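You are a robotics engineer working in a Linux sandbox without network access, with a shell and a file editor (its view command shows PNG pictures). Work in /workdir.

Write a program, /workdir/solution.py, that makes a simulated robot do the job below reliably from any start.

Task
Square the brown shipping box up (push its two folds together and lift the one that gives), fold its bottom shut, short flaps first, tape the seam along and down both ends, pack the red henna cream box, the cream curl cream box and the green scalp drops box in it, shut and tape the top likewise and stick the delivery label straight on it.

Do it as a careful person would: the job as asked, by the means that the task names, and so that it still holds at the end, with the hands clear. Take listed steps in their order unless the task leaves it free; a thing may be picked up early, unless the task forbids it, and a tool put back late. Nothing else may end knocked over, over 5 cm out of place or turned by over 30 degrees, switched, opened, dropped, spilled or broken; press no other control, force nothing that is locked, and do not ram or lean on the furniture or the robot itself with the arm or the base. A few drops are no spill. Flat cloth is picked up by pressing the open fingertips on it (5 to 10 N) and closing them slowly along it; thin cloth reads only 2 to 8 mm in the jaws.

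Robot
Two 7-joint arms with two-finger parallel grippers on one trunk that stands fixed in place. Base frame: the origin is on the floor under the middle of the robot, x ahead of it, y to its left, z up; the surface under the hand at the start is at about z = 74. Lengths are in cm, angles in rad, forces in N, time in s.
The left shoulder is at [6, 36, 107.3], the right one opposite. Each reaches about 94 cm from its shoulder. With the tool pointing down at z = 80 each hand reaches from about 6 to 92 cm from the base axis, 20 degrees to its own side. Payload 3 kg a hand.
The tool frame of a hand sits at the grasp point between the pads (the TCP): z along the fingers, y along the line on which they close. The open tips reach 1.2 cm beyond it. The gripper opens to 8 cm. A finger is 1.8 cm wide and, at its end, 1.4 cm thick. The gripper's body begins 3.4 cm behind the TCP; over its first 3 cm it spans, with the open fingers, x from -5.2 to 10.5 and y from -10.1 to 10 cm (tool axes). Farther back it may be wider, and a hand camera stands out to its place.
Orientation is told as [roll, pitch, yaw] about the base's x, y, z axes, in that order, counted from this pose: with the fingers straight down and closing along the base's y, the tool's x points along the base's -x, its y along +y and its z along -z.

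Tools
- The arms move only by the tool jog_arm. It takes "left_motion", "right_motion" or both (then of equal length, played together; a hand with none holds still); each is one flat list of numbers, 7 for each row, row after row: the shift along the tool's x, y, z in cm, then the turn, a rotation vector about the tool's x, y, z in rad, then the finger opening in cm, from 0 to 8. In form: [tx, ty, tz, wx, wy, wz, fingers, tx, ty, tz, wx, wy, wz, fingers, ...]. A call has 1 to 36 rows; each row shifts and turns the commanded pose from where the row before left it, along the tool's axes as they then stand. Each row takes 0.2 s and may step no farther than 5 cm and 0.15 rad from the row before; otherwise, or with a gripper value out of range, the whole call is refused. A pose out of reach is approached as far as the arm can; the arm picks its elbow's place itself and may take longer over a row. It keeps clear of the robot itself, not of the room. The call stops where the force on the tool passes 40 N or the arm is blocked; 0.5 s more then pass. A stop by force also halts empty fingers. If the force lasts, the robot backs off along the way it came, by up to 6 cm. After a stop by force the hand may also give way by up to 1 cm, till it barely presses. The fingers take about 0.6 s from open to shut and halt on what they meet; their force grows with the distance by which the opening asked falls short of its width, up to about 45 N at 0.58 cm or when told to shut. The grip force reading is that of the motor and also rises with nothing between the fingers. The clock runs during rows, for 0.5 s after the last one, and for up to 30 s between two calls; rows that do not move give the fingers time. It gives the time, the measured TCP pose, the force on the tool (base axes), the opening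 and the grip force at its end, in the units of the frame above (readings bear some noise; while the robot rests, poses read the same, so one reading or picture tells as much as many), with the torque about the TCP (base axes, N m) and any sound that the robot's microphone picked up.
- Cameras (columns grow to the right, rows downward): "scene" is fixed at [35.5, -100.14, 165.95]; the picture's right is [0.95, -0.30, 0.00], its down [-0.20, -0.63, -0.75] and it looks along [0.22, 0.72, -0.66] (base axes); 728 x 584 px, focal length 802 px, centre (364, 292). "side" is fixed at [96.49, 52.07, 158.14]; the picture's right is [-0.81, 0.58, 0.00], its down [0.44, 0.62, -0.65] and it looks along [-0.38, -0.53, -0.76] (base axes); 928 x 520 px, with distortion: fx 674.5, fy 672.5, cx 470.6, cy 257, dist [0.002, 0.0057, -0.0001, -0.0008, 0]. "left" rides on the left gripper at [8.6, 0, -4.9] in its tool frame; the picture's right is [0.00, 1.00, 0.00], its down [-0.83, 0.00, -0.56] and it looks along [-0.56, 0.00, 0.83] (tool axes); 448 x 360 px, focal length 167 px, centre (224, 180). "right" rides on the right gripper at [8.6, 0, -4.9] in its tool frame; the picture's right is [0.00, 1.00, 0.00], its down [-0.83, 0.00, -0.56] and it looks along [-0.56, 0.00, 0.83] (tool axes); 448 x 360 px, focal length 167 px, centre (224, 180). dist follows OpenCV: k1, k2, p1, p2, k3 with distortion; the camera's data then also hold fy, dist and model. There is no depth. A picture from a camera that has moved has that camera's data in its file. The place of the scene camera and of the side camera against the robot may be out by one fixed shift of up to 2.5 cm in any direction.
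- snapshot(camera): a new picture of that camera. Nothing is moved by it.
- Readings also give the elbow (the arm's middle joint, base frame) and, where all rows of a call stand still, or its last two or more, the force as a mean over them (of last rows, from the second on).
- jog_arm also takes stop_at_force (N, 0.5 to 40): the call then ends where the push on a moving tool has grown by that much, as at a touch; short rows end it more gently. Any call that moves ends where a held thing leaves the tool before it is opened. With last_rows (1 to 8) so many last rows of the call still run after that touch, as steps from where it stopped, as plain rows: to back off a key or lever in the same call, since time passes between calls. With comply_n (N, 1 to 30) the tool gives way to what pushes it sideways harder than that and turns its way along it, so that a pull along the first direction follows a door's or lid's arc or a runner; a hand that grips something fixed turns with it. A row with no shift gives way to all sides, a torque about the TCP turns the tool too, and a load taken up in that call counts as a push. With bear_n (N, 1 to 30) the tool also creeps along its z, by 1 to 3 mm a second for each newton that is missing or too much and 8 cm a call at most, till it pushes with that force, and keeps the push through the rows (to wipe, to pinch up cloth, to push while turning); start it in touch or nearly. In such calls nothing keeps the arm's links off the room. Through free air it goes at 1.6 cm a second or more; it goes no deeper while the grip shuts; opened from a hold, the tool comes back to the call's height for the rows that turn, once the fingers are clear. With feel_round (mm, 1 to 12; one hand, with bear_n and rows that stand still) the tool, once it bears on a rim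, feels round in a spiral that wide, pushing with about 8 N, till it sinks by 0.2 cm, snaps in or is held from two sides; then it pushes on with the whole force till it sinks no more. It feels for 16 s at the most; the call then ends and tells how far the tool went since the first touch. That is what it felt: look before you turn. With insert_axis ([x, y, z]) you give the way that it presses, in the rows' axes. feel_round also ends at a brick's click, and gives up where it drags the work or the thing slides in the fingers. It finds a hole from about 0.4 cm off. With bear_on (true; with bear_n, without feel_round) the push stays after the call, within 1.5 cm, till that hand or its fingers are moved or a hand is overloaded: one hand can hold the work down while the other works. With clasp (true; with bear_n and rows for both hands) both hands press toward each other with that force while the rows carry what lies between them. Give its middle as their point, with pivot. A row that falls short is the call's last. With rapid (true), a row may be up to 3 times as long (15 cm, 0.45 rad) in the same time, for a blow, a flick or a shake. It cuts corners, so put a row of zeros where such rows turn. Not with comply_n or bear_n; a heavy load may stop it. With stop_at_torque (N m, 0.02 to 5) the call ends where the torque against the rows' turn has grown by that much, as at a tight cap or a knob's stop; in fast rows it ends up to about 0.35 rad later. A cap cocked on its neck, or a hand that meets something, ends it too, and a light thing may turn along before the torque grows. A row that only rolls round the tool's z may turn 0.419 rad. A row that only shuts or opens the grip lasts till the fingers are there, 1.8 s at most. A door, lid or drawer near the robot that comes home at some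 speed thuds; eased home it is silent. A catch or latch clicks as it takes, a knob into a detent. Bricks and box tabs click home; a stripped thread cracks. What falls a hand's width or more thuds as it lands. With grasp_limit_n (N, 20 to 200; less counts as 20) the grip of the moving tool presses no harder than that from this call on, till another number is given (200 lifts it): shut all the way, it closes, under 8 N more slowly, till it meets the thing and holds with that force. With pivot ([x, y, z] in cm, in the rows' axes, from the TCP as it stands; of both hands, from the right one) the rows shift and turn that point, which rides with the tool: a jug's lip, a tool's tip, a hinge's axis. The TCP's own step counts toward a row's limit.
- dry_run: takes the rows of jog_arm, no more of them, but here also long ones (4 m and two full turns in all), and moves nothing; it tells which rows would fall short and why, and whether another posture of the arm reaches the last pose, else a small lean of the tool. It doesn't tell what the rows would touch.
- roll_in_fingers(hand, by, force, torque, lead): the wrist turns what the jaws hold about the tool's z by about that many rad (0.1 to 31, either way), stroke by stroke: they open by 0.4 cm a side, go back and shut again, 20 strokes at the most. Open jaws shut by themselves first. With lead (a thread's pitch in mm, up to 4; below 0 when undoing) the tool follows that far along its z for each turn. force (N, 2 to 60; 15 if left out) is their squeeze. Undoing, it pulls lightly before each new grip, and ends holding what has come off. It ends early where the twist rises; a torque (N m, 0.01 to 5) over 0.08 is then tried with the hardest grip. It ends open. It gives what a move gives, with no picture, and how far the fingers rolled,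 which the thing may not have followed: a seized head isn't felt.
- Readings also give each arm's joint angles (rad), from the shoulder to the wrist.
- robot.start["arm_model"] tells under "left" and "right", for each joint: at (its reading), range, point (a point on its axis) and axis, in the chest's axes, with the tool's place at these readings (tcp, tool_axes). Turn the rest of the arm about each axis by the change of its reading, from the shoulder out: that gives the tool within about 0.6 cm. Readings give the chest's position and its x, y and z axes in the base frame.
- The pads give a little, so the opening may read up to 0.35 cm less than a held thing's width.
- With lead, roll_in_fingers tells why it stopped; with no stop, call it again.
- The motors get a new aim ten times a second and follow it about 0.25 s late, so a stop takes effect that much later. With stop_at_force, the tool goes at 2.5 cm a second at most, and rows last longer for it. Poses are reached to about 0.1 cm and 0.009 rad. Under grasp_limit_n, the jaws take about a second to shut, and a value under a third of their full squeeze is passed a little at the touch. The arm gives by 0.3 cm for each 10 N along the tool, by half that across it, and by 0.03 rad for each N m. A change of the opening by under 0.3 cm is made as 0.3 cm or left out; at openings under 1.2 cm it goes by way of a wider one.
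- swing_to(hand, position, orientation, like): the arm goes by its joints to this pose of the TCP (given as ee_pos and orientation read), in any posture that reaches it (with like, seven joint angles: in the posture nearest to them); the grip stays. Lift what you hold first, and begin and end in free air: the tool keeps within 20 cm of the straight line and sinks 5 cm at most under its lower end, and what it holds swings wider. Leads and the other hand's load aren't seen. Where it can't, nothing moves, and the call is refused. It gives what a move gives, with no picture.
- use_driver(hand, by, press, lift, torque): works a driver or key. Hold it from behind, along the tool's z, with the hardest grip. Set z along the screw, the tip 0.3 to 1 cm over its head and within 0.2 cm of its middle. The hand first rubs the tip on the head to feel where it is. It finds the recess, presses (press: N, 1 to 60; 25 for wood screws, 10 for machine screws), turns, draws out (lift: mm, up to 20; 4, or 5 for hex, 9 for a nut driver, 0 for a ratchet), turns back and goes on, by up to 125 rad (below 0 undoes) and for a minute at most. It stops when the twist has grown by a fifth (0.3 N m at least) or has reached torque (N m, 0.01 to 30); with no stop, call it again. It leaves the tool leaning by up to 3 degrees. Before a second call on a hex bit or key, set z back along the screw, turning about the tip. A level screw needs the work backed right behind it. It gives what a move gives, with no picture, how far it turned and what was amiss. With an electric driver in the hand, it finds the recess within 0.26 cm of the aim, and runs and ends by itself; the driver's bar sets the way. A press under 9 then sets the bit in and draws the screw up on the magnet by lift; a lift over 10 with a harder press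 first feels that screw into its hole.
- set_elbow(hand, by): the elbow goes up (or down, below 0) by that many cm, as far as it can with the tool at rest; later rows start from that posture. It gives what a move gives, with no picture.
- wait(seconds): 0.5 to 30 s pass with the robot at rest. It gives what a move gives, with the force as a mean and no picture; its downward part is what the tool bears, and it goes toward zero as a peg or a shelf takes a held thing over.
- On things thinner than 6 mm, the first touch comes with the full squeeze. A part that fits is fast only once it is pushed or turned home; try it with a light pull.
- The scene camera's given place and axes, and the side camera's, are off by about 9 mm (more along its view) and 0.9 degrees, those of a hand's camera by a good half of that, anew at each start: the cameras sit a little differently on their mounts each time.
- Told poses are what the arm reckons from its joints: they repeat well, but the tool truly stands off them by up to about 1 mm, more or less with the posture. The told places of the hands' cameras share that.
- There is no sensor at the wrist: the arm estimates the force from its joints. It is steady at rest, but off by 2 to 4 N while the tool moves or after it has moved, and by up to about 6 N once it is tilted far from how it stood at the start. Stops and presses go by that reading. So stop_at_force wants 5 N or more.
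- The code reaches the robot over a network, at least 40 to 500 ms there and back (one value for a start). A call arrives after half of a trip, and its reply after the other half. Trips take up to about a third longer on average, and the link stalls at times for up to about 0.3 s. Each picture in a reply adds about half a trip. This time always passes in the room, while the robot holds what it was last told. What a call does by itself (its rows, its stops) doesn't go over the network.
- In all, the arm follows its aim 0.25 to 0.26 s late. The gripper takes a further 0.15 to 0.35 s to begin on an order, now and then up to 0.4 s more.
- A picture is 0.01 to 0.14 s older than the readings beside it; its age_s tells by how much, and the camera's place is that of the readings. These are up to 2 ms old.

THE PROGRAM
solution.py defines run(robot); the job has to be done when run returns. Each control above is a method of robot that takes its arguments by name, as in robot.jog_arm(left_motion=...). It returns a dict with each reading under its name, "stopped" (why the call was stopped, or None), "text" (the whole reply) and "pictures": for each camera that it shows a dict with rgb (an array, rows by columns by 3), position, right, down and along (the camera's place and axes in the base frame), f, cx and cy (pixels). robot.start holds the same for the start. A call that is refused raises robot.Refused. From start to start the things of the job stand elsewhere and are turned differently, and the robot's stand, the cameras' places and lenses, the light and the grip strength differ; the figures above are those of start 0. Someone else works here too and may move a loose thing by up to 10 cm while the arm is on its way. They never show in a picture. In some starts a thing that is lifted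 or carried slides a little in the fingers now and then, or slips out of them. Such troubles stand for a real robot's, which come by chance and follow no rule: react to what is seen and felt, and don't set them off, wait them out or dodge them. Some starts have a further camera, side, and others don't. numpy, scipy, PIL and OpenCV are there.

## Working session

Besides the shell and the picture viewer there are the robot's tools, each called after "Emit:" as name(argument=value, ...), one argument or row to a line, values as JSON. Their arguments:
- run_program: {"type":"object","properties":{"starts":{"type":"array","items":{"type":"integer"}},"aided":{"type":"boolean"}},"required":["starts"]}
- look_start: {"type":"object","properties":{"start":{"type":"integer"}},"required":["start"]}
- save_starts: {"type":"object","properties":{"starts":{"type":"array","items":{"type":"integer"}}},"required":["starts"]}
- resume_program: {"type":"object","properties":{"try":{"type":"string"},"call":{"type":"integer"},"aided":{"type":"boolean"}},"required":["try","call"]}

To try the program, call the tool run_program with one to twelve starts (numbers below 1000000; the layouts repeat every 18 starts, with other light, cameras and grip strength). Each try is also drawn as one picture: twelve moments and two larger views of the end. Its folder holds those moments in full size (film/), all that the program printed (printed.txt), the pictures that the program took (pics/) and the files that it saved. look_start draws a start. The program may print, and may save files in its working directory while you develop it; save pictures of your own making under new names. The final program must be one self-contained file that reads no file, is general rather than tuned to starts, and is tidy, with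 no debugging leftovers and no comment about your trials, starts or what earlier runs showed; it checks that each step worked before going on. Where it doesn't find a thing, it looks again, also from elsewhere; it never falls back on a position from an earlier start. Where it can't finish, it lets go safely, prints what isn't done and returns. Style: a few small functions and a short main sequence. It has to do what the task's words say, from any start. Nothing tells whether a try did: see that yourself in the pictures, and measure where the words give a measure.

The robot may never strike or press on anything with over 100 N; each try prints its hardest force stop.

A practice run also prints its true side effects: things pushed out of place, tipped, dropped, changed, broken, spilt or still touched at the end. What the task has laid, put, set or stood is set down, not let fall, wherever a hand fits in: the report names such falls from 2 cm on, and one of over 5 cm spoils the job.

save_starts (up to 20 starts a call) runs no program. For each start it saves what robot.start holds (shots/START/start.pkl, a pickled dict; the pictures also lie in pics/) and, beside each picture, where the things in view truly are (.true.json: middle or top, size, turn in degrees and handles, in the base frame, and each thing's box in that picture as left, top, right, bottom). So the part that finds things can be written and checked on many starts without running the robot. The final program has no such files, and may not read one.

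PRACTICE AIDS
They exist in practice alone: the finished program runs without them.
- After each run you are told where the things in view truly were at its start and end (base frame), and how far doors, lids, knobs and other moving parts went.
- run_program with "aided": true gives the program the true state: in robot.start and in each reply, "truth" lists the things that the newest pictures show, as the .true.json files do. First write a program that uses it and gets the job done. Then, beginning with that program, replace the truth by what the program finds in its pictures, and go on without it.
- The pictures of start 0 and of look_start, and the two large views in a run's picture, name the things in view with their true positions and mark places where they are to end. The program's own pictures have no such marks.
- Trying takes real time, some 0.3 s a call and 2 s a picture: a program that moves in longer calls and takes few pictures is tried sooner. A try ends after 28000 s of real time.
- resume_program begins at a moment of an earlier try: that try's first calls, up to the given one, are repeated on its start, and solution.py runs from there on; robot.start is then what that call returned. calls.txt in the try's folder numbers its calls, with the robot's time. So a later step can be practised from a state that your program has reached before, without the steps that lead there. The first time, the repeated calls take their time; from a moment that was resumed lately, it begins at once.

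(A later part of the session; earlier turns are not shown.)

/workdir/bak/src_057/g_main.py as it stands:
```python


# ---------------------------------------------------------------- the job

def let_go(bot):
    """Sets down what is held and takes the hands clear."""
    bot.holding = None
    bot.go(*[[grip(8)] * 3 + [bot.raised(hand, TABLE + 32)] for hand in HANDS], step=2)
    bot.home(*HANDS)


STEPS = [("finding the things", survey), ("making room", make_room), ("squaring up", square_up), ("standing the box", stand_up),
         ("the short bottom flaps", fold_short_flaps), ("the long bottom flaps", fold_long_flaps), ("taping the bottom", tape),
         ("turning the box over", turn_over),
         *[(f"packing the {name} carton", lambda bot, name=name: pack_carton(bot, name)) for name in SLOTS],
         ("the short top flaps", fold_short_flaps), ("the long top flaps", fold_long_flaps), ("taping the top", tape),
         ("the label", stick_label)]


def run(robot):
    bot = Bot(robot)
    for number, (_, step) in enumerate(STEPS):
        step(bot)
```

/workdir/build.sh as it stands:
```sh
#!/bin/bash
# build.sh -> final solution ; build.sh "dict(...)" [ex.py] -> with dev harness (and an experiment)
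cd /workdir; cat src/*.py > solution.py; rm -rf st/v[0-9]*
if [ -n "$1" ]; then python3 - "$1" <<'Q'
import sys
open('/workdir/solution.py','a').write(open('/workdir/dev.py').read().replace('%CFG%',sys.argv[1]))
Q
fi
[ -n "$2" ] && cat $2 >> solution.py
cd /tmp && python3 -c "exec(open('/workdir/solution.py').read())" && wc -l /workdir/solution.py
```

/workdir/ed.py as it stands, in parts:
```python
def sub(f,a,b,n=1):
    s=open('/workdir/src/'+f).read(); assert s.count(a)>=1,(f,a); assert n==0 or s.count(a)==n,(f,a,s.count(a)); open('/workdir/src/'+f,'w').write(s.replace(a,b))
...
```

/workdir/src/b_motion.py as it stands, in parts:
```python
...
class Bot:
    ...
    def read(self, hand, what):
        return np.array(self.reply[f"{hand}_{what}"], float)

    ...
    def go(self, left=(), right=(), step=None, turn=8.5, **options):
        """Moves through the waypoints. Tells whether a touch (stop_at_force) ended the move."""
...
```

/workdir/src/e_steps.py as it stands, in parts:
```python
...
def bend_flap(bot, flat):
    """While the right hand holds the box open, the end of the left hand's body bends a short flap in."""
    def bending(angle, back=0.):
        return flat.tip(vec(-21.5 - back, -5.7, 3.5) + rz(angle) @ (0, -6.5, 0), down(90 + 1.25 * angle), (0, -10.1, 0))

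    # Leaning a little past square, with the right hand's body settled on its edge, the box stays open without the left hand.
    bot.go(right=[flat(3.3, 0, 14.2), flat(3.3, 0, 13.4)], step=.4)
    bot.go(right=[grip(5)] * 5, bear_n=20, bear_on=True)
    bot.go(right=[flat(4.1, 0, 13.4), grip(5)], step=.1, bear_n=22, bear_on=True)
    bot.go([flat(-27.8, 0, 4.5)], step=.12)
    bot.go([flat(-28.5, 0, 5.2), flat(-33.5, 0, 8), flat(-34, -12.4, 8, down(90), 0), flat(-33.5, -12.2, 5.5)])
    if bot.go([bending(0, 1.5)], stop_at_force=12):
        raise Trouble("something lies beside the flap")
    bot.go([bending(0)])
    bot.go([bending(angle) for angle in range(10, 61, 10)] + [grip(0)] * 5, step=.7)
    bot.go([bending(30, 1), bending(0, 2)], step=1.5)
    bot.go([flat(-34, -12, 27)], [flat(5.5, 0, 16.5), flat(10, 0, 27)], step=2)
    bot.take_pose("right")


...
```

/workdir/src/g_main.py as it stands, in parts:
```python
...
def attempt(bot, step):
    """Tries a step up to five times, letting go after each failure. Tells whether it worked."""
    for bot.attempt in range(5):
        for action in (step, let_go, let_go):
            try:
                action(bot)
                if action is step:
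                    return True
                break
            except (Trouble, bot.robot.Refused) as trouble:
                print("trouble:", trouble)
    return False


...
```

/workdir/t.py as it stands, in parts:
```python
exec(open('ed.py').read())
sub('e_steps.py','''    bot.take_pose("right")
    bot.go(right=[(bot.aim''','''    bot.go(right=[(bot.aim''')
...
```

```bash
cd /workdir && cat src/f_box.py
```

```text
# ---------------------------------------------------------------- folding and moving the standing box

def box_frame(bot):
    return Frame(*bot.place["box"][:3], bot.rim)


def folded(bot):
    """Whether both long flaps lean in."""
    return bot.place["box"][6:].min() > 33


def fold_short_flaps(bot):
    """Each hand bends a short flap well past level, so that it stays down."""
    def tucking(side, inward, height, shear=0., gap=8):
        stagger = 2.6 * skew * np.clip(1.2 - inward / 5, 0, 1)
        return box(-side * (END + 5.52 - inward + stagger), -side * (2.6 - 4 * skew * shear), height,
                   ry(-8 * side) @ down(-90 * side), gap)

    box, skew = box_frame(bot), sin(bot.place["box"][3])
    bot.both(tucking, [(-1.5, 12.5), (-1.5, 5.75)])
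    bot.both(tucking, [(.3, 5.75), (2.6, 5), (4.3, 3.85, .1), (5.5, 2.55, .3), (6.1, 1.45, .5), (6.3, .75, .7), (6.3, 0, .7),
                       (6.3, -1.35, .4), (6.3, -2.6)], step=.7)
    bot.both(tucking, [(6.3, -2.6, 0, gap) for gap in np.linspace(7, 2.6, 6)])
    bot.wait(2)
    bot.both(tucking, [(6.3, -2.6, 0, 6), (6.3, 3.5), (3, 12.5)])
    bot.place["box"][3:6] = 0, 90, 90


def fold_long_flaps(bot):
    """The hands press both long flaps down at once, so that the box stays in place."""
    def pressing(side, inward, height):
        return box.tip((0, side * (WALL - inward), height), rx(-35 * side) @ down(-90 * side), (-.9, 0, 1.2), 8)

    box = box_frame(bot)
    bot.both(pressing, [(-7, 12), (-2.5, 7)])
    if bot.both(pressing, [(.3, 7), (3, 6.3), (4.7, 5), (5.5, 3), (5.7, 1.8)], step=1, stop_at_force=20):
        raise Trouble("the long flaps jammed")
    bot.both(pressing, [(5.7, 1.25)], step=.5)
    bot.wait(3)
    bot.both(pressing, [(4, 4), (0, 8), (-6, 10)])


def fold_flaps(bot):
    """Folds the upper flaps in, short ones first."""
    bring_box(bot, turned(bot.work, FOLD_YAW), (4, 8))
    if bot.place["box"][6:].max() < 33:
        fold_short_flaps(bot)
        find_box(bot)
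    fold_long_flaps(bot)
    find_box(bot)
    if not folded(bot):
        raise Trouble("the long flaps were not folded")


def shift_box(bot, goal):
    """Takes the box between the fingertips, which slip along its walls, and slides it toward a goal."""
    def clasping(side, x, y, yaw, out=-.1, lift=0.):
        lean = rx(-15 * side) if folded(bot) else ry(15) @ rx(-47 * side)
        return Frame(x, y, yaw, bot.rim).tip((0, side * (8.85 + out), lift - 2.3), lean @ down(-90 * side), (-.9, 0, 1.2), 5)

    start, *path, end = choose_box_path(bot, bot.place["box"][:3], goal)
    bot.both(clasping, [(*start, 9, 12), (*start, 3.5, 3), (*start, 2)])
    bot.both(clasping, [start], step=.5)
    bot.both(clasping, [new for old, new in zip([start, *path], path) if norm(new - old) > .01] + [end], step=2, turn=6)
    bot.both(clasping, [(*end, 2.5), (*end, 5, 6), (*end, 9, 12)])
    bot.place["box"][:3] = end


def bring_box(bot, goal, within=(3, 5)):
    """Looks at the box and shifts it till it stands at the goal. Gives its frame."""
    for _ in range(4):
        find_box(bot)
        box = box_frame(bot)
        if norm(box.origin[:2] - goal[:2]) < within[0] and abs(box.yaw - goal[2]) < within[1]:
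            return box
        shift_box(bot, goal)
    raise Trouble("the box could not be brought into place")


def roll(bot, grasp, yaw, corners, goal):
    """Clasps the long walls at a point and rolls the box over its end by a quarter turn. Gives the point's new place."""
    def clasping(side, point, angle, out=-.45):
        return Frame(*point[:2], yaw, point[2]).tip((0, side * (8.85 + out), 0), ry(angle - 90) @ rx(-73 * side) @ down(90 * side),
                                                    (.9, 0, 1.2), 5)

    def carried(angle, gap):
        return vec(*grasp[:2] + (goal - grasp[:2]) * angle / 90, TABLE + gap - (corners @ ry(angle).T)[:, 2].min()), angle

    end = carried(90, 0)[0]
    bot.both(clasping, [(grasp + (0, 0, 3), 0, 4), (grasp, 0, 1.5)])
    bot.both(clasping, [(grasp, 0)], step=.5)
    bot.both(clasping, [carried(angle, 1.5) for angle in range(0, 91, 15)], step=2, turn=6)
    bot.both(clasping, [(end, 90)], step=.5)
    bot.both(clasping, [(end, 90, 2), (end + (0, 0, 5), 90, 4)])
    return end


def turn_over(bot):
    """Stands the box on its taped bottom by two quarter turns."""
    restore_gun(bot)
    box = bring_box(bot, bot.work)
    grasp, shift = box.world((0, 0, -5.05)), 2.5 * box.axes[:, 0]
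    for hand, like in zip(HANDS, ([0, .7, .4, 2.1, 1.9, 1.1, -1], [-.3, .5, .1, 2.3, 1.7, 1.4, -1])):
        side = SIDE[hand]
        bot.swing(hand, *box.tip((0, side * 17, 7), ry(-60) @ rx(-73 * side) @ down(90 * side), (.9, 0, 1.2))[:2], like)
    grasp = roll(bot, grasp, box.yaw, block((-12.4, 12.4), (0,), (5.4, -13.6)), bot.work[:2] + shift[:2])
    roll(bot, grasp - shift, box.yaw, block((7.9, -11.1), (0,), (-12.4, 12.4)), bot.work[:2])
    bot.go(*[[(bot.aim[hand][0] + (0, 8 * SIDE[hand], 10), None, 8)] for hand in HANDS])
    bot.home(*HANDS)
    bot.place["box"], bot.rim = vec(*bot.work[:2], box.yaw, 0, 0, 0, 0, 0), UPRIGHT
    find_box(bot)


# ---------------------------------------------------------------- taping

# The hand holds the gun close to the roll and leans back, which lays more of the pads along the handle.
GUN_GRASP, GUN_LEAN = (1.2, 0, 2.9), ry(-17)
GUN_WAY = vec(58, -52, 104)                                 # between its place and the box
ROLLER = vec(GUN_GRASP[0] - 19.5, -3.4, 0) @ GUN_LEAN       # in the tool frame


def holding_gun(bot, height, gap=None, rest="gun"):
    """The hand's pose at a height over the gun's place on the table."""
    rolled, pitch, level = RESTS.get(rest, (0, 0, GUN_GRASP[2]))
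    along = -.4 if rolled else GUN_GRASP[0]                 # unless the gun's plate is underneath, the fingers pass behind it
    return Frame(*bot.place[rest], TABLE + level + height)(*ry(-pitch) @ (along, 0, 0), ry(-pitch / 2) @ down() @ GUN_LEAN, gap)


def take_gun(bot, rest="gun"):
    """Grips the gun's handle from above and lifts it to beside the box."""
    width, hover = 3.6 if rest == "gun on its back" else 2.1, (22, 13) if rest == "gun" else (27, 14)
    close_in(bot, rest, lambda: {"right": (holding_gun(bot, 0, None, rest)[0], wrap(bot.place[rest][2], WRIST["right"]), 6)}, hover)
    position, axes, _ = holding_gun(bot, 0, None, rest)
    bot.go(right=[(position - 12 * axes[:, 2], axes, width + 2.4)])
    bot.gun_astray = True
    if bot.go(right=[(position, None, None)], stop_at_force=8):
        raise Trouble("the fingers did not pass the tape gun's handle")
    bot.go(right=[grip(0)] * 3, grasp_limit_n=200)
    if abs(bot.read("right", "finger_gap") - width) > .5:
        release(bot, "right", 6)
        raise Trouble("the tape gun was not gripped")
    bot.holding = "gun"
    bot.go(right=[bot.raised("right", TABLE + (14 if rest == "gun" else 30))], step=2.5)
    bot.go(right=[(position, axes @ GUN_LEAN, None) for position, axes, _ in bot.above("right", GUN_WAY, 0)])


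def put_gun_back(bot):
    bot.go(right=[(GUN_WAY, down() @ GUN_LEAN, None), holding_gun(bot, 12)])
    bot.go(right=[holding_gun(bot, 1.5)], step=1)
    bot.go(right=[holding_gun(bot, 0)], stop_at_force=10)
    release(bot, "right", 4.5)
    bot.go(right=[bot.raised("right", TABLE + 22)])
    find(bot, "gun", bot.look("right"))
    bot.gun_astray = False


def find_fallen_gun(bot):
    """Looks for the gun all over the table, then from three sides. Tells how it lies."""
    views, pose = look_around(bot), None
    for yaws in ((-50, 50, 150), ()):
        quality, pose, rest = max(((*locate(views, rest, pose, .7), rest) for rest in RESTS), key=lambda result: result[0])
        views = []
        for yaw in yaws:
            bot.go(right=bot.above("right", Frame(*pose, TABLE).world((4, 0, 30)) - rz(yaw) @ (4, 0, 0), yaw))
            views += bot.look("right")
    if quality < .4:
        raise Trouble("the tape gun was not found")
    bot.place[rest] = pose
    return rest


def free_gun(bot, rest):
    """Slides a fallen gun away from whatever keeps the hand from its handle."""
    pose, path = bot.place[rest], choose_gun_path(bot, rest)
    if norm(path[-1] - path[0]) > 0:
        spot = (*resting(rest, ROLL).mean(0)[:2], resting(rest, ROLL)[:, 2].max() + .3)
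        hands = turned(Frame(*pose).world(spot), 0) + block((0,), (0,), range(-90, 181, 15))
        cost = crowding(np.minimum(bot.bare, neighbours(bot, rest)), hands, PRESSING_HAND, 1) + abs(hands[:, 2]) / 200
        slide(bot, "right", rest, lambda: choose_gun_path(bot, rest), spot, 2, 10, (22, 12), hands[cost.argmin(), 2] - pose[2])


def roll_gun(bot, angle):
    """Lets the gun go close over the table, rolled about its handle."""
    rolled = rx(angle) @ down() @ GUN_LEAN
    bot.go(right=[(vec(48, -50, TABLE + 20), None, None), (vec(48, -50, TABLE + 13), rolled, None)], step=2.5)
    bot.go(right=[(vec(48, -50, TABLE + 6.5), None, None)], stop_at_force=7)
    release(bot, "right", 8)
    bot.go(right=[(bot.aim["right"][0] - 6 * rolled[:, 2], None, None), (HOME["right"], down(), None)], step=2)


def restore_gun(bot):
    """Brings a gun that has fallen back to its place. If it lies the wrong way up, it is first rolled on by quarter turns."""
    for _ in range(5):
        if not bot.gun_astray:
            return
        rest = find_fallen_gun(bot)
        free_gun(bot, rest)
        take_gun(bot, rest)
        if rest == "fallen gun":
            put_gun_back(bot)
        else:
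            roll_gun(bot, 80 if rest == "gun upside down" else 45)
    raise Trouble("the tape gun could not be turned the right way up")


def run_gun(bot, box):
    """The left hand holds the flaps shut while the gun runs up the far end, along the seam and down the near end."""
    def rolling(*steps):
        return [box.tip((x, y, z), ry(-lean - 90) @ rx(-90) @ GUN_LEAN, roller) for x, z, lean, y in ((*step, 0)[:4] for step in steps)]

    roller = ROLLER
    bot.go([box(-9, 10, 14, ry(-8) @ down(), 8), box(-9, 0, 12), box(-9, 0, 7)])
    bot.go([box(-9, 0, .9)], step=1)
    bot.go(right=rolling((0, 0, 15, -24), (8, 4, 20, -10), (15.5, 3, 18), (14.5, -4.2, 8)), step=3, turn=7)
    # A weak grip presses the roller hard enough only while the gun keeps giving way in it.
    give = np.interp(bot.read("right", "grip_force"), (24, 36), (2.4, 0))
    bot.go(right=rolling((12.3, -4.2, 8), (12.1 - give, -.3, 8)), step=1.4)
    bot.go(right=rolling((13.4, 0, 8), (13.3, 1.8, 6), (12.5, 2.9, 4), (11.3, 2.9, 4)), step=.8)
    if not bot.go(right=rolling((11.3, 0, 4)), step=.3, stop_at_force=8):
        raise Trouble("the tape gun has slid in the fingers")
    position, axes = bot.pose("right")
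    roller = ROLLER - vec(box.local(position + axes @ ROLLER)[2] - 1.65, 0, 0) @ GUN_LEAN       # as felt on the top
    bot.go([box(-9, 0, .9)], rolling((11.2, 1.15, 4), (2.5, 1.15, 4)), step=1)
    bot.go([box(-9, 0, 5), box(-9, 12, 8, rx(-15) @ down(-45)), box(-2, 10, 5, rx(-17) @ down(-90)), box(-1, 7.6, 2.5)])
    bot.go([box(-1, 7.6, .95)], step=.5)
    bot.go(right=rolling((-11.9, 1.15, 4), (-12.8, 1.5, 10), (-13.4, 1.3, 28), (-13.8, .8, 46), (-13.9, .2, 65), (-13.8, -.3, 84)), step=1, turn=7)
    bot.go(right=rolling((-12.8, -.4, 84), (-12.75, -3.6, 84)), step=.8)
    bot.go(right=rolling((-14, -3.6, 80), (-16, -3.6, 58), (-18.5, -3.6, 25), (-19, -3.6, 10), (-19, 3, 10)), step=1, turn=7)
    bot.go([box(-1, 10, 8), box(-1, 20, 16)], rolling((-10, 3, 15, -22)), step=3)


def tape(bot):
    if bot.attempt and is_taped(bot):
        return
    restore_gun(bot)
    bot.home(*HANDS)
    box = bring_box(bot, bot.taping, (2.5, 5))
    bot.home(*HANDS)
    take_gun(bot)
    run_gun(bot, box)
    put_gun_back(bot)
    if not is_taped(bot):
        raise Trouble("the tape does not run along the seam and down both ends")


def shows_tape(views, box, points):
    """Whether the box is yellower at nearly all of the points than beside them."""
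    found = np.zeros(len(points), bool)
    for view in views:
        pixels = np.array([view.project(box.world(points + (0, y, 0))) for y in (0, -5, 5)])
        yellow = sample(np.log(view.rgb[..., 0] / view.rgb[..., 2]), pixels)
        found |= (yellow[0] > yellow[1:].max(0) + .17) & view.shows(pixels).all(0)
    return found.mean() > .85


def is_taped(bot):
    """Looks at the seam and at both ends."""
    views = find_box(bot)
    box = box_frame(bot)
    if bot.place["box"][6:].min() < 78 or not shows_tape(views, box, block(range(-11, 12), (0,), (.25,))):
        return False
    bot.go([box(-12, 12, 16, down(-45)), box(-22, 2, 14, down(-30))], bot.above("right", HOME["right"] - (0, 12, 0), 0))
    near = shows_tape(bot.look("left"), box, block((-12.4,), (-1, 0, 1), (-1, -2, -3)))
    bot.go([box(-12, 12, 16, down(-45)), box(-2, 20, 16, down(-90))], [box(10, -22, 16, down(60)), box(18, -7, 14, down(135))])
    far = shows_tape(bot.look("right"), box, block((12.4,), (-1, 0, 1), (-1, -2, -3)))
    bot.go(right=[box(10, -22, 16, down(60))])
    return near and far


# ---------------------------------------------------------------- packing and labelling

# Where each carton goes: along the box, its roll, and the height of what it is laid on, from the rim.
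SLOTS = {"green": (-2.85, 14, -9.75), "cream": (2.1, -4, -9.2), "red": (0, 0, -6)}
LABEL_Y = -4.1                          # the label lies beside the seam


def packed(bot, name):
    """Looks into the box for a carton."""
    box, (x, _, floor) = box_frame(bot), SLOTS[name]
    bot.go([bot.raised("left", bot.rim + 13)])
    bot.go(bot.above("left", box.world((0, -GRIP_OFFSET, 13)), box.yaw - 90))
    views = bot.look("left")
    model = rigid("white" if name == "cream" else name, carton_block(name) + (0, 0, bot.rim + floor - TABLE))
    _, (quality,) = fit(views, [model], [vec(*box.world((x, 0, 0))[:2], box.yaw + 90)], WIDE)
    return quality > .5 or share(views, name, box.world(block(range(-10, 11), range(-6, 7), (floor + 3,))))[0].mean() > .04


def pack_carton(bot, name):
    """Lays a carton across the box, between the short flaps' reach."""
    (_, width, height), (x, roll_angle, floor), depth = CARTONS[name], SLOTS[name], .5
    box = bring_box(bot, turned(bot.work, PACK_YAW))
    if bot.attempt:
        if packed(bot, name):
            return
        find_again(bot, [name])
    pick(bot, name, depth)
    tilted = ry(roll_angle) @ down(-90)
    middle = vec(x, 0, floor + (height * tilted[2, 2] * -1 + width * abs(tilted[2, 1])) / 2)
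    x, y, z = middle + tilted @ vec(-GRIP_OFFSET, 0, depth - height / 2)
    bot.go([bot.raised("left", bot.rim + 15)])
    bot.go(bot.above("left", box.world((0, y, 15)), box.yaw - 90))
    bot.go([box(0, y, 7)])
    box.origin[:2] += (bot.aim["left"][0] - bot.pose("left")[0])[:2]        # makes up for what the arm falls short by
    bot.go([box(0, y, 2), box(.6 * x, y, z + 4.5, tilted), box(x, y, z + 2.5)], step=1.5)
    bot.go([box(x, y, z)], stop_at_force=7)
    if bot.aim["left"][0][2] > bot.rim + z + 2:
        raise Trouble(f"the {name} carton did not go in")
    release(bot, "left", width + .8)
    del bot.place[name]
    bot.go([box(*(x, y, z) - 3.5 * tilted[:, 2]), box(0, y, 3, down(-90))], step=1.5)
    if not packed(bot, name):
        raise Trouble(f"the {name} carton does not lie in the box")


def take_label(bot):
    """Pinches the end of the label that overhangs the feeder, rising as the jaws bend it up, and lifts it off."""
    def pinching(x, height, gap=None, lean=42):
        return Frame(*bot.place["label"], TABLE + 7.5).tip((x - 5.7, 0, height), ry(-lean) @ down(-90 * SIDE[hand]), (0, 0, 1.2), gap)

    hand = label_hand(bot)
    bot.home(*HANDS)
    bot.go(**{hand: [pinching(-9, 17, 3.4, 25)]})
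    for _ in range(3):
        bot.go(**{hand: [pinching(-1, 9)]})
        if find(bot, "label", bot.look(hand)) < 1:
            break
    bot.go(**{hand: [pinching(-1, .3), pinching(1.9, .3)]}, step=1.2)
    bot.go(**{hand: [grip(1.8), grip(1.8), pinching(2.1, 2), grip(1.8)]}, step=.6)
    bot.holding = "label"
    bot.go(**{hand: [grip(0)] * 3}, grasp_limit_n=200)
    bot.go(**{hand: [pinching(2.1, 4), pinching(2.1, 8), pinching(-2, 15, lean=50)]}, step=1)
    feeder = Frame(*bot.place["label"], TABLE).world(block(range(-2, 5), range(-3, 4), (7.5,)))
    if share(bot.look(hand), "white", feeder)[0].mean() > .35:
        bot.holding = None
        raise Trouble("the label stayed on the feeder")


def lay_label(bot):
    """Lays the label along one half of the top, far end first."""
    def laying(x, height, pitch, gap=None):
        return box_frame(bot).tip((x, LABEL_Y, height + .3), ry(pitch - 90) @ down(-90 * SIDE[hand]), (0, 0, 1.2), gap)

    hand = label_hand(bot)
    bot.go(**{hand: [bot.raised(hand, TABLE + 23), laying(-1, 14, 50), laying(-.9, 8, 35)]}, step=3)
    bot.go(**{hand: [laying(-.8, 6.8, 36), laying(-1.9, 5.5, 45), laying(-2.6, 4, 52), laying(-3, 2.4, 58), laying(-3.2, 2, 64)]}, step=.7)
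    del bot.place["label"]
    release(bot, hand, 2)
    bot.go(**{hand: [grip(2), grip(2), laying(-5.5, 2.3, 64), laying(-8, 4, 64), laying(-10, 8, 64), laying(-8, 14, 90)]}, step=1.2)


def find_label(bot):
    """Looks at the top of the box. Gives the frame of the label that lies there."""
    box, model = box_frame(bot), rigid("white", LABEL + (0, 0, bot.rim + .3 - TABLE))
    bot.go(right=[box(0, LABEL_Y, 15, down(), 3.5), box(0, LABEL_Y, 9)])
    (pose,), (quality,) = fit(bot.look("right"), [model], [vec(*box.world((0, LABEL_Y, 0))[:2], box.yaw)], (25, *WIDE))
    if quality < .5:
        raise Trouble("the label does not lie on the box")
    return Frame(*pose, bot.rim)


def stick_label(bot):
    """Puts the label on the box and presses it on."""
    if "label" in bot.place:
        bring_box(bot, choose_label_place(bot))
        take_label(bot)
        lay_label(bot)
    bot.home(*HANDS)
    label = find_label(bot)
    for x in (0, 2.3, 4.6, -2.3, -4.6):
        bot.go(right=[label(x, 0, 2.3)])
        bot.go(right=[label(x, 0, .3)], stop_at_force=7)
        bot.go(right=[label(x, 0, 2.8)])
    if abs(find_label(bot).yaw - box_frame(bot).yaw) > 6:
        raise Trouble("the label is not straight")
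```

```bash
cd /workdir && cat dev.py; cat sm.sh lg.sh; ls runs | tail -12; df -h /workdir | tail -1
```

```text
# ================= dev harness
import pickle, os, time, traceback, json
CFG = %CFG%
LOG = open('log.txt', 'a', buffering=1); TRUTH = {}; NOTES = []; N = [0]; BOT = [None]; EX = {}
def fm(v, n=1): return ','.join('0' if abs(x) < .5 * 10 ** -n else '%.*f' % (n, x) for x in np.atleast_1d(v))
def log(*a): print(*a, file=LOG)
def brief(T):
    o = {}
    for n, t in T.items():
        if 'now' in t:
            k = ''.join(w[0] for w in n.split()[1:])
            if k == 'bw': o['W'] = 180 - t['now']
            elif k[1] == 'w': o['W'] = t['now']
            elif abs(t['now']) > 1.5 and not (k[1] == 'b' and abs(t['now'] - 90) < 1): o[k[:2]] = t['now']
    s = ' '.join('%s=%.0f' % kv for kv in sorted(o.items()))
    if 'box' in T: b = T['box']; s += f" B {fm(b['centre'])} y{b['yaw']:.0f} t{b['tilt']}"
    return s
class Spy:
    def __init__(s, r): s.r, s.start, s.Refused, s.lastb, s.seen = r, r.start, r.Refused, '', []
    def __getattr__(s, name):
        def call(**kw):
            R = getattr(s.r, name)(**kw); N[0] += 1; BOT[0].now = R.get('t', 0)
            T = {t['name'].replace('brown shipping box', 'box'): t for t in R.get('truth') or []}
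            for t in T.values(): t['n'] = N[0]
            TRUTH.update(T)
            fr = [f for f in traceback.extract_stack()[:-1] if f.name not in ('go', 'both', 'look', 'picture', '<listcomp>', 'swing', 'home', 'wait', 'release')][-1]
            t = f"#{N[0]} {fr.name}:{fr.lineno} {name[:4]} {kw.get('camera', '')}"
            if 'left_ee_pos' in R:
                for h in HANDS:
                    if h + '_motion' in kw or kw.get('hand') == h or fr.name == 'bend_flap':
                        t += f" |{h[0]} {fm(R[h + '_ee_pos'])} e {fm(np.array(R[h + '_ee_pos']) - BOT[0].aim[h][0]) if name == 'jog_arm' else ''} F {fm(R[h + '_force'], 0)} g{R[h + '_finger_gap']:.1f}" + (f"/{R[h + '_grip_force']:.0f}" if R[h + '_grip_force'] > 3 else '')
                        if CFG.get('q') or 'out of reach' in R['text']: t += ' q' + fm(R[h + '_joint angles']) + ' E' + fm(R[h + '_elbow'], 0)
                        if h == 'right' and BOT[0].holding == 'gun': t += ' T%.2f' % (vec(*R['right_ft_torque']) @ Rotation.from_euler('xyz', R['right_orientation']).as_matrix() @ down() @ GUN_LEAN.T)[2]
                ex = [l for l in R['text'].split('\n') if not l.startswith(('t:', 'left_', 'right_', 'chest', 'stops so far', 'left joints', 'right joints')) and l not in s.seen and not (l.startswith('hardest') and s.seen.append(l))]
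                if ex: t += ' !! ' + ' '.join(ex).replace('the force on the tool', 'F').split('; the commanded')[0][:260]
            hn = BOT[0].holding
            if hn and hn != 'box' and 'left_ee_pos' in R:
                tn = dict(red='red henna cream box', cream='cream curl cream box', green='green scalp drops box', label='delivery label', gun='red tape gun')[hn]
                if tn in T:
                    h = 'right' if hn == 'gun' else 'left'; A = Rotation.from_euler('xyz', R[h + '_orientation']).as_matrix() @ down()
                    t += f" H {fm((vec(*T[tn]['centre']) - R[h + '_ee_pos']) @ A @ (GUN_LEAN.T if hn == 'gun' else np.eye(3)), 2 if hn == 'gun' else 1)} t{T[tn].get('tilt')}"
            b = brief(T)
            if b and b != s.lastb: t += ' || ' + b; s.lastb = b
            log(t); return R
        return call
def true_pose(name):
    T = TRUTH
    try:
        if name == 'flat':
            a, b = [vec(*T[k]['centre'][:2]) for k in ('box left wall', 'box back wall')]; d = (b - a) / norm(b - a)
            return vec(*a + 12 * d, np.degrees(np.arctan2(d[1], d[0])))
        if name == 'gun':
            g = T['red tape gun']; return vec(*(vec(*g['centre']) + rz(g['yaw']) @ vec(-5.36, -1.67, 0))[:2], g['yaw'])
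        if name in ('box', 'tube'):
            f, k = vec(*T['box']['centre']), vec(*T['box back wall']['centre']); W = 180 - T['box back wall']['now']; y = T['box']['yaw']
            if name == 'tube': return vec(*(f + rz(y) @ vec(8.5, 0, 0))[:2], y, W)
            y = wrap(y, 0, 180); d = (k - f) @ rz(y)
            return vec(*(f + k)[:2] / 2, y, d[0] / d[1])
        t = T[dict(red='red henna cream box', cream='cream curl cream box', green='green scalp drops box', label='delivery label')[name]]
        return vec(*t['centre'][:2], t['yaw'] + 90)
    except KeyError: return None
def err(name, p):
    t = true_pose(name)
    return '' if t is None else 'err ' + fm([*(p - t)[:2], wrap(p[2] - t[2], 0, 180), *(p[3:len(t)] - t[3:])], 2)
_View = View
class View(_View):
    def __init__(s, hand, picture, table, mount): _View.__init__(s, hand, picture, table, mount); s.raw = (hand, picture, table, mount.copy())
def note(bot, tag, views, *r):
    if r:
        t = true_pose('box' if r[2] else 'tube'); e = ''
        if t is not None:
            if r[2]: t[3] = np.degrees(np.arctan(t[3]))
            else: t[:2] += (rz(t[2]) @ (-8.5 + 8.6 * cos(t[3]), 0, 0))[:2]; t[3] = 90 - t[3]
            e = 'err ' + fm(r[1][:4] - t)
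        log('    box', r[2], fm(r[1]), 'q%.2f' % r[0], e)
    pickle.dump(dict(tag=tag, n=N[0], views=[v.raw for v in views], truth=dict(TRUTH), place={k: np.array(v) for k, v in bot.place.items()}, rim=bot.rim,
                     aim=dict(bot.aim), pose={h: bot.pose(h) for h in HANDS}, true={k: true_pose(k) for k in ('box', 'tube', 'gun', 'label')}), open('n%03d_%s.pkl' % (N[0], tag), 'wb'))
_fit = fit
def fit(views, models, guesses, *a, **k):
    t = time.process_time(); P, Q = _fit(views, models, guesses, *a, **k)
    for m, p, q in zip(models, P, Q):
        n = [k for k in MODELS if MODELS[k] is m]
        if not n and m[0] != 'card':
            b = box_frame(BOT[0]); log('    packed' if len(a[0]) == 5 else '    label', fm(b.local([*p[:2], 0])[:2]), fm(p[2] - b.yaw), q); note(BOT[0], 'in', views)
        if n: log('    fit', *n, fm(p), 'q%.2f' % q, err(n[0], p) if n else '', 't%.1f' % (time.process_time() - t))
    if k.get('calibrate'): note(BOT[0], 'survey', views)
    return P, Q
_fit_box, _find_box, _is_taped, BEST = fit_box, find_box, is_taped, []
def fit_box(views, rim, pose):
    r = _fit_box(views, rim, pose)
    if BEST and BEST[0] is not views: flush()
    if not BEST or r[0] > BEST[1]: BEST[:] = views, *r, rim
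    return r
def flush():
    if BEST: note(BOT[0], 'box', *BEST); BEST.clear()
def find_box(*a):
    try: return _find_box(*a)
    finally: flush()
def is_taped(bot): r = _is_taped(bot); log('    taped', r); return r
def variant():
    for k in range(99):
        try: os.mkdir(f'/workdir/st/v{k}'); log('VARIANT', k); print('variant', k); return k
        except FileExistsError: pass
def run(robot):
    import glob
    first = 0
    if 'at' in CFG:
        first, n, extra = CFG['at']; f = glob.glob('/workdir/runs/' + CFG['src'] + '_' + os.getcwd().split('_')[-1] + f'/state{first}.pkl')[0]
        state, _, T = pickle.load(open(f, 'rb')); bot = BOT[0] = Bot(Spy(robot)); keep = dict(aim=bot.aim, reply=bot.reply)
        bot.__dict__.update(state); bot.__dict__.update(keep); TRUTH.update(T); N[0] = n; exec(extra); log('from', f)
    elif robot.start.get('t', 1) > 0:
        files = sorted(glob.glob('/workdir/runs/*_' + os.getcwd().split('_')[-1] + '/state*.pkl'))[::-1]
        for f in files:
            state, n, T = pickle.load(open(f, 'rb'))
            if n and -.1 < robot.start['t'] - state['reply']['t'] < CFG.get('tol', 3.5) and CFG.get('src', '') in f: break
        else: print('no state', robot.start['t'], os.getcwd(), len(files)); return
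        first = int(f.split('state')[1][:-4]); bot = BOT[0] = Bot(Spy(robot)) if 'left_ee_pos' in robot.start else Bot.__new__(Bot)
        bot.__dict__.update(state); bot.robot = Spy(robot); TRUTH.update(T); N[0] = n; log('from', f)
    else: bot = BOT[0] = Bot(Spy(robot))
    for k in range(first, CFG.get('last', len(STEPS) - 1) + 1):
        pickle.dump(({a: b for a, b in bot.__dict__.items() if a != 'robot'}, N[0], TRUTH), open(f'state{k}.pkl', 'wb'))
        log(f"== {k} {STEPS[k][0]} call {N[0]} t {bot.reply['t']:.0f}")
        def step(b, f=EX.get(k, STEPS[k][1])):
            try: f(b)
            except Exception as e:
                log('XX', ' <- '.join(f'{f.name}:{f.lineno}' for f in traceback.extract_tb(e.__traceback__)[::-1][:-1]), repr(e)[:200]); print('step', k, 'call', N[0], end=' ')
                if 'truth' in robot.start or 1:
                    for c in ('scene',):
                        try: bot.robot.snapshot(camera=c)
                        except Exception: pass
                raise
        try: ok = step(bot) or True if CFG.get('once') else attempt(bot, step)
        except Exception as e: ok = False; print(repr(e)[:150])
        if not ok: print('FAILED', k, STEPS[k][0], 'call', N[0]); return
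        if k == 0 and bot.work is not None: log('    work', fm(bot.work))
    if 'last' not in CFG: attempt(bot, let_go)
    print('done', N[0], bot.reply['t'])
#!/bin/bash
# sm.sh RUN : summary per start
for d in /workdir/runs/$1_*; do echo "--- $(basename $d) $(grep -m1 -o 'g2.2/[0-9]*' $d/log.txt) $(grep '^==' $d/log.txt | awk '{printf "%s:%s ",$2,$(NF-2)}')"
grep -n "^XX\|leant\|passed its limit\|out of reach\|    label\|    packed\|    taped\|blocked\|crack\|tear" $d/log.txt | grep -v "^[0-9]*:XX.*passed its" | sed 's/ jog_.*!!/ !!/; s/go:[0-9]* <- //; s/approached as far as the arm can//; s/ || .*//; s/rip //g; s/(the readings.*//' | cut -d: -f2- | cut -c1-${2:-150} | awk '/^    packed/{printf "P %s %s %.2f | ",$2,$3,$4; p=1; next} {if(p) print ""; p=0; print}'; done
#!/bin/bash
# lg.sh RUN from to [width]: log lines between two call numbers
awk -v a=$2 -v b=$3 '/^#/{n=substr($1,2)+0} n>=a&&n<=b' /workdir/runs/$1/log.txt | grep -v " snap [lrs]" | sed 's/ jog_  */ /; s/ g8.0//g; s/ e 0,0,0 / /g' | cut -c1-${4:-190}
092_start113
093_start113
094_start111
095_start113
096_start131
096_start150
096_start152
096_start161
096_start165
096_start166
096_start175
096_start178
/dev/vda        252G  5.2G   76G   7% /
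```

```bash
cd /workdir && for s in 131 150 152 161 165 166 175 178; do echo "--- $s"; grep "bend_flap" runs/096_start$s/log.txt | head -5 | sed 's/ jog_  */ /; s/ g8.0//g; s/ e 0,0,0 / /g' | cut -c1-260; done
```

```text
--- 131
#87 bend_flap:880 |l 59.8,3.6,77.3 e 0.1,0.5,-0.2 F -1,12,0 g5.1 |r 57.9,-26.5,87.9 e 0.1,-0.4,0.5 F -4,-12,13 g5.0 || W=97 B 58.6,-14.7,74.3 y-94 t0
#88 bend_flap:881 |l 59.8,3.6,77.4 e 0.1,0.5,-0.1 F -1,13,-0 g5.1 |r 58.0,-26.5,87.9 e 0.1,-0.4,0.5 F -8,-12,20 g5.0 || W=97 B 58.6,-14.7,74.3 y-94 t1
#89 bend_flap:882 |l 59.7,3.4,77.4 e 0,0.3,-0.1 F -1,8,-1 g5.1 |r 58.0,-26.9,87.9 e 0.2,0,0.5 F -6,-3,24 g5.0 || W=95 B 58.6,-14.7,74.3 y-94 t0
#90 bend_flap:883 |l 59.7,4.9,78.6 e -0.1,0,0.1 F -2,1,1 g5.1 |r 58.0,-26.8,87.9 e 0.2,0.2,0.5 F -4,2,23 g5.0 || W=96 B 58.6,-14.7,74.2 y-94 t0
#91 bend_flap:884 |l 47.9,11.3,79.5 e -0.1,0,0 F -2,3,2 g0.0/23 |r 58.0,-26.8,87.9 e 0.2,0.2,0.5 F -4,2,23 g5.0 || W=96 B 58.7,-14.7,74.2 y-94 t0
--- 150
#115 bend_flap:880 |l 60.9,2.7,77.3 e 0.3,0.7,-0.2 F 0,6,0 g5.0 |r 57.9,-27.7,88.0 e 0.1,-0.5,0.5 F -1,-4,0 g5.0 !! stopped in row 10 (right hand): F passed its limit at 47 N (the readings are from after the stop) || W=94 B 59.0,-15.1,74.2 y-96 t0
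XX go:163 <- bend_flap:880 <- square_up:925 Trouble('stopped in row 10 (right hand): the force on the tool passed its limit at 47 N (the readings are from after the stop); the commanded pose is now the measured one')
#147 bend_flap:880 |l 60.6,4.2,77.3 e 0,0.5,-0.2 F 0,16,-1 g5.0 |r 58.0,-25.9,87.7 e 0.1,-0.4,0.3 F -3,-15,8 g5.0 || W=100
#148 bend_flap:881 |l 60.6,4.2,77.3 e 0,0.5,-0.2 F 0,17,-2 g5.0 |r 58.1,-25.9,86.9 e 0.2,-0.4,-0.5 F -4,-15,18 g5.0 || W=101
#149 bend_flap:882 |l 60.6,4.1,77.3 e -0.1,0.4,-0.2 F -1,14,-2 g5.0 |r 58.1,-26.2,86.9 e 0.3,0,-0.5 F -4,-6,22 g5.0 || W=99
--- 152
#84 bend_flap:880 |l 60.4,3.6,77.3 e 0.1,0.5,-0.2 F 3,14,-1 g5.0 |r 57.7,-26.5,87.7 e 0.1,-0.4,0.3 F -2,-12,6 g5.0 || W=100 B 58.7,-15.2,74.4 y-96 t1
#85 bend_flap:881 |l 60.4,3.7,77.3 e 0.2,0.6,-0.2 F 1,15,-1 g5.0 |r 57.7,-26.5,87.0 e 0.1,-0.4,-0.5 F -1,-12,8 g5.0
#86 bend_flap:882 |l 60.3,3.5,77.3 e 0,0.4,-0.2 F 2,12,-3 g5.0 |r 57.7,-26.9,86.9 e 0.2,0,-0.5 F -4,-4,22 g5.0 || W=99 B 58.7,-15.3,74.3 y-95 t1
#87 bend_flap:883 |l 60.4,4.8,78.5 e -0.1,-0.1,0 F 1,0,0 g5.0 |r 57.7,-26.7,86.8 e 0.2,0.2,-0.6 F -1,3,22 g5.0 || W=99 B 58.7,-15.3,74.2 y-95 t0
#88 bend_flap:884 |l 48.8,11.6,79.5 e -0.1,-0.1,0 F 0,-1,0 g0.0/34 |r 57.7,-26.6,86.8 e 0.2,0.2,-0.6 F -1,2,22 g5.0
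--- 161
#56 bend_flap:880 |l 56.9,4.7,77.4 e 0.1,0.6,-0.1 F 2,13,-2 g5.0 |r 53.9,-25.5,87.7 e 0.1,-0.5,0.3 F 0,-13,6 g5.0 || W=99 B 55.0,-14.1,74.4 y-96 t1
#57 bend_flap:881 |l 56.9,4.7,77.4 e 0.1,0.6,-0.1 F 2,15,-2 g5.0 |r 53.9,-25.5,86.9 e 0.1,-0.4,-0.5 F -1,-15,12 g5.0 || W=100 B 55.0,-14.1,74.4 y-96 t1
#58 bend_flap:882 |l 56.8,4.6,77.4 e 0,0.5,-0.1 F 1,11,-2 g5.0 |r 54.0,-25.8,86.9 e 0.3,0,-0.5 F -0,-4,22 g5.0 || W=99 B 55.0,-14.1,74.3 y-96 t1
#59 bend_flap:883 |l 56.9,5.8,78.6 e 0,-0.1,0.1 F 0,0,-1 g5.0 |r 54.0,-25.6,86.8 e 0.3,0.2,-0.6 F 2,2,21 g5.0 || W=99 B 55.0,-14.2,74.2 y-96 t0
#60 bend_flap:884 |l 45.3,12.7,79.6 e -0.1,-0.1,0.1 F -2,-1,-1 g0.0/22 |r 54.0,-25.6,86.8 e 0.3,0.2,-0.6 F 0,2,22 g5.0
--- 165
#100 bend_flap:880 |l 59.4,0.7,77.3 e 0.1,0.5,-0.2 F 1,13,-3 g5.0 |r 56.6,-29.4,87.8 e 0,-0.5,0.4 F -2,-13,9 g5.0 || W=98 B 57.5,-17.9,74.3 y-96 t1
#101 bend_flap:881 |l 59.4,0.8,77.3 e 0.1,0.6,-0.2 F 1,14,-3 g5.0 |r 56.6,-29.4,87.7 e 0.1,-0.4,0.3 F -3,-11,18 g5.0 || W=99 B 57.5,-17.9,74.3 y-96 t1
#102 bend_flap:882 |l 59.3,0.6,77.3 e 0,0.4,-0.2 F 1,9,-2 g5.0 |r 56.6,-29.8,87.7 e 0.2,-0.1,0.3 F -1,-5,21 g5.0 || W=98 B 57.5,-18.0,74.3 y-95 t1
#103 bend_flap:883 |l 59.4,2.0,78.5 F 0,-2,-2 g5.0 |r 56.6,-29.6,86.9 e 0.2,0.2,-0.5 F -3,1,21 g5.0 || W=99 B 57.4,-18.0,74.2 y-95 t0
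#104 bend_flap:884 |l 47.7,8.8,79.5 e -0.1,0,0 F 0,0,0 g0.0/16 |r 56.6,-29.5,86.9 e 0.2,0.2,-0.5 F -2,2,21 g5.0 || W=99 B 57.5,-18.1,74.2 y-95 t0
--- 166
#83 bend_flap:880 |l 58.8,4.2,77.4 e 0.2,0.5,-0.1 F 4,16,-2 g5.0 |r 56.8,-25.9,87.8 e 0,-0.4,0.4 F -2,-12,9 g5.0 || W=99 B 57.6,-14.4,74.4 y-94 t1
#84 bend_flap:881 |l 58.8,4.3,77.4 e 0.2,0.6,-0.1 F 5,16,-2 g5.0 |r 56.9,-25.8,87.6 e 0.1,-0.3,0.2 F -3,-11,19 g5.0 || W=100 B 57.6,-14.5,74.4 y-94 t1
#85 bend_flap:882 |l 58.7,4.1,77.4 e 0.1,0.4,-0.1 F 4,12,-2 g5.0 |r 56.9,-26.3,87.7 e 0.2,0,0.3 F -2,-3,21 g5.0 || W=98 B 57.6,-14.5,74.3 y-94 t1
#86 bend_flap:883 |l 58.7,5.4,78.6 e 0,-0.1,0.1 F 2,0,0 g5.0 |r 57.0,-26.1,86.8 e 0.2,0.2,-0.5 F -3,4,22 g5.0 || W=99 B 57.6,-14.5,74.2 y-93 t0
#87 bend_flap:884 |l 46.8,11.9,79.5 e -0.1,0,0 F 0,1,-2 g0.1 |r 57.0,-26.1,86.8 e 0.2,0.2,-0.6 F -2,4,22 g5.0 || W=99 B 57.6,-14.6,74.2 y-93 t0
--- 175
#80 bend_flap:880 |l 43.9,4.7,77.4 e 0,0.4,-0.1 F -3,13,-2 g5.0 |r 50.1,-24.8,87.7 e 0.2,-0.4,0.3 F 2,-14,8 g5.0 || W=100 B 47.8,-13.7,74.4 y-78 t1
#81 bend_flap:881 |l 43.9,4.7,77.4 e 0,0.4,-0.1 F -2,14,-2 g5.0 |r 50.2,-24.7,87.6 e 0.2,-0.3,0.2 F 0,-14,20 g5.0
#82 bend_flap:882 |l 43.9,4.6,77.4 e 0,0.3,-0.1 F -2,10,-2 g5.0 |r 50.3,-25.1,87.6 e 0.2,0,0.2 F -2,-4,23 g5.0 || W=98 B 47.8,-13.7,74.4 y-78 t1
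#83 bend_flap:883 |l 43.6,6.0,78.5 e 0,-0.1,0 F -0,-2,-1 g5.0 |r 50.3,-25.1,86.8 e 0.2,0.1,-0.6 F -4,-3,21 g5.0 || W=100 B 47.8,-14.0,74.2 y-78 t0
#84 bend_flap:884 |l 30.5,9.1,79.6 e 0,0,0.1 F -1,-2,0 g0.0/19 |r 50.4,-25.0,86.8 e 0.2,0.1,-0.6 F -1,0,20 g5.0 || W=100 B 47.9,-14.0,74.2 y-78 t0
--- 178
#84 bend_flap:880 |l 59.7,3.7,77.4 e 0.2,0.7,-0.1 F 2,13,-1 g5.0 |r 58.2,-26.6,88.1 e 0.2,-0.3,0.7 F -5,-11,18 g5.0 || W=94 B 58.9,-14.3,74.2 y-93 t0
#85 bend_flap:881 |l 59.7,3.7,77.4 e 0.2,0.7,-0.1 F 1,14,-1 g5.0 |r 58.2,-26.6,88.1 e 0.2,-0.3,0.7 F -5,-10,19 g5.0
#86 bend_flap:882 |l 59.6,3.5,77.4 e 0.1,0.5,-0.1 F 1,9,-1 g5.0 |r 58.2,-27.1,88.1 e 0.2,0,0.7 F -1,-3,20 g5.0 || W=92 B 58.9,-14.3,74.2 y-93 t0
#87 bend_flap:883 |l 59.6,4.0,78.0 e 0,-0.8,-0.5 F 1,2,0 g5.0 |r 58.2,-27.0,87.9 e 0.2,0.1,0.5 F 0,-2,-1 g5.0 !! stopped in row 9 (right hand): F passed its limit at 60 N (the readings are from after the stop) || W=91 B 58.9,-13.8,74.2 y-93 t0
XX go:163 <- bend_flap:883 <- square_up:925 Trouble('stopped in row 9 (right hand): the force on the tool passed its limit at 60 N (the readings are from after the stop); the commanded pose is now the measured one')
```

```bash
cd /workdir && ./sm.sh 096 170 | sed -n '/start178/,$p'; ./sm.sh 096 170 | sed -n '/start166/,/start175/p'
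```

```text
--- 096_start178 g2.2/28 0:0 1:15 2:71 3:132 4:144 5:166 6:221 7:252 8:287 9:311 10:413 11:435 12:760 13:807 
#87 bend_flap:883 !! stopped in row 9 (right hand): F passed its limit at 60 N 
    taped True
P -2.8,0.1 89.6 0.89 | P 1.7,0.1 91.2 0.96 | 
XX pick:812 <- pack_carton:1260 <- <lambda>:1383 Trouble('the red slipped out of the hand')
P 2.6,-0.6 90.3 0.37 | 
XX pack_carton:1265 <- <lambda>:1383 Trouble('the red slipped out of the hand')
P 1.8,-0.6 90.9 0.39 | P -0.1,-0.1 89.1 0.74 | 
XX take_gun:1108 <- tape:1203 Trouble('the gun slipped out of the hand')
    taped False
XX put_gun_back:1112 <- restore_gun:1164 <- tape:1199 Trouble('the gun slipped out of the hand')
    taped False
XX put_gun_back:1112 <- tape:1205 Trouble('the gun slipped out of the hand')
    taped True
    label -0.6,-4.0 -1.7 1.0
    label -0.6,-4.0 -1.7 1.0
--- 096_start166 g2.2/24 0:0 1:15 2:70 3:96 4:108 5:130 6:185 7:216 8:240 9:264 10:326 11:348 12:404 13:451 
    taped True
P -2.8,0 90.6 0.88 | P 1.8,0.1 89.9 0.95 | 
XX pick:812 <- pack_carton:1260 <- <lambda>:1383 Trouble('the red slipped out of the hand')
P 2.4,-0.5 89.6 0.37 | P 0.1,0 90.8 0.78 | 
XX put_gun_back:1112 <- tape:1205 Trouble('the gun slipped out of the hand')
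    taped True
    label -0.9,-4.1 -1.6 1.0
    label -0.8,-4.1 -1.6 1.0
XX take_gun:1107 <- restore_gun:1162 Trouble('the gun slipped out of the hand')
XX take_gun:1107 <- restore_gun:1162 Trouble('the gun slipped out of the hand')
--- 096_start175 g2.2/24 0:0 1:15 2:67 3:93 4:105 5:128 6:184 7:215 8:247 9:282 10:306 11:328 12:384 13:431 
```

```bash
cd /workdir && for s in 131 150 152 178; do grep "^== [23] " runs/096_start$s/log.txt; done; ./lg.sh 096_start178 80 88 200; ./lg.sh 096_start152 81 84 200; cat ed.py
```

```text
== 2 squaring up call 74 t 111
== 3 standing the box call 100 t 170
== 2 squaring up call 102 t 162
== 3 standing the box call 160 t 274
== 2 squaring up call 71 t 105
== 3 standing the box call 97 t 162
== 2 squaring up call 71 t 115
== 3 standing the box call 132 t 234
#80 square_up:917 |l 59.4,-0.1,75.6 e 0.1,0.2,0.1 F -0,2,0 g5.0 |r 57.1,-45.7,75.5 e 0,0.1,0 F 0,0,0 g5.0
#81 square_up:922 |l 59.5,-1.6,75.5 e 0.3,1.3,0 F 0,26,4 g5.0 |r 57.1,-44.2,75.6 e 0,-1.0,0.1 F 0,-24,-2 g5.0 || W=2 B 58.9,-14.4,74.2 y-93 t0
#82 square_up:923 |l 59.6,3.0,77.4 e 0.1,0.3,0 F 0,5,1 g5.0 |r 58.0,-28.1,91.0 e 0,0,0.2 F -1,-5,1 g5.0 || W=88 B 58.9,-14.2,74.2 y-93 t0
#83 square_up:923 |l 59.6,3.3,77.5 e 0.1,0.3,0 F 1,5,-1 g5.0 |r 58.0,-27.3,91.0 e 0,0,0.1 F 1,-6,-1 g5.0 || W=90 B 58.8,-14.4,74.3 y-93 t1
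#84 bend_flap:880 |l 59.7,3.7,77.4 e 0.2,0.7,-0.1 F 2,13,-1 g5.0 |r 58.2,-26.6,88.1 e 0.2,-0.3,0.7 F -5,-11,18 g5.0 || W=94 B 58.9,-14.3,74.2 y-93 t0
#85 bend_flap:881 |l 59.7,3.7,77.4 e 0.2,0.7,-0.1 F 1,14,-1 g5.0 |r 58.2,-26.6,88.1 e 0.2,-0.3,0.7 F -5,-10,19 g5.0
#86 bend_flap:882 |l 59.6,3.5,77.4 e 0.1,0.5,-0.1 F 1,9,-1 g5.0 |r 58.2,-27.1,88.1 e 0.2,0,0.7 F -1,-3,20 g5.0 || W=92 B 58.9,-14.3,74.2 y-93 t0
#87 bend_flap:883 |l 59.6,4.0,78.0 e 0,-0.8,-0.5 F 1,2,0 g5.0 |r 58.2,-27.0,87.9 e 0.2,0.1,0.5 F 0,-2,-1 g5.0 !! stopped in row 9 (right hand): F passed its limit at 60 N (the readings are from after 
#88 square_up:927 |r 57.0,-45.9,91.0 F 3,0,-1 g5.0 || W=35 B 58.9,-13.2,74.2 y-93 t0
XX go:163 <- bend_flap:883 <- square_up:925 Trouble('stopped in row 9 (right hand): the force on the tool passed its limit at 60 N (the readings are from after the stop); the commanded pose is now the
#81 square_up:922 |l 60.0,-1.6,75.5 e 0.3,1.1,0 F 0,28,7 g5.0 |r 55.8,-44.1,75.6 e -0.2,-1.2,0.1 F -2,-27,-0 g5.0 || W=2 B 58.9,-14.4,74.2 y-96 t0
#82 square_up:923 |l 60.2,2.8,77.2 e -0.1,0,-0.1 F 1,1,-2 g5.0 |r 57.4,-27.9,90.9 e 0,-0.1,0 F 0,-2,-1 g5.0 || W=90 B 58.7,-14.8,74.2 y-95 t0
#83 square_up:923 |l 60.2,3.2,77.4 e 0,0.1,-0.1 F 1,4,-2 g5.0 |r 57.4,-27.3,90.9 e -0.1,-0.2,0 F 0,-4,0 g5.0 || W=91 B 58.6,-14.7,74.5 y-96 t1
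#84 bend_flap:880 |l 60.4,3.6,77.3 e 0.1,0.5,-0.2 F 3,14,-1 g5.0 |r 57.7,-26.5,87.7 e 0.1,-0.4,0.3 F -2,-12,6 g5.0 || W=100 B 58.7,-15.2,74.4 y-96 t1
def sub(f,a,b,n=1):
    s=open('/workdir/src/'+f).read(); assert s.count(a)>=1,(f,a); assert n==0 or s.count(a)==n,(f,a,s.count(a)); open('/workdir/src/'+f,'w').write(s.replace(a,b))
def between(f,a,b,new):
    s=open('/workdir/src/'+f).read(); i=s.index(a); j=s.index(b,i) if b else len(s); open('/workdir/src/'+f,'w').write(s[:i]+new+s[j:])
```

```bash
cd /workdir && python3 - <<'E'
exec(open('ed.py').read())
sub('e_steps.py', "bot.go(right=[flat(3.3, 0, 14.2), flat(3.3, 0, 13.4)], step=.4)", "bot.go(right=[flat(2.7, 0, 14.8), flat(2.7, 0, 14.1), flat(3.3, 0, 13.5)], step=.3)")
sub('g_main.py', "Tries a step up to five times", "Tries a step up to eight times")
sub('g_main.py', "for bot.attempt in range(5)", "for bot.attempt in range(8)")
E
grep -n "bot.attempt" src/*.py; ./build.sh "dict(last=2, src='096')"
```

```text
src/e_steps.py:31:    pictures = tour(bot, 4 * bot.attempt)
src/e_steps.py:197:    if bot.attempt:
src/e_steps.py:253:    if bot.attempt:
src/e_steps.py:289:    if bot.attempt:
src/f_box.py:235:    if bot.attempt and is_taped(bot):
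src/f_box.py:294:    if bot.attempt:
src/g_main.py:31:    for bot.attempt in range(8):
1533 /workdir/solution.py
```

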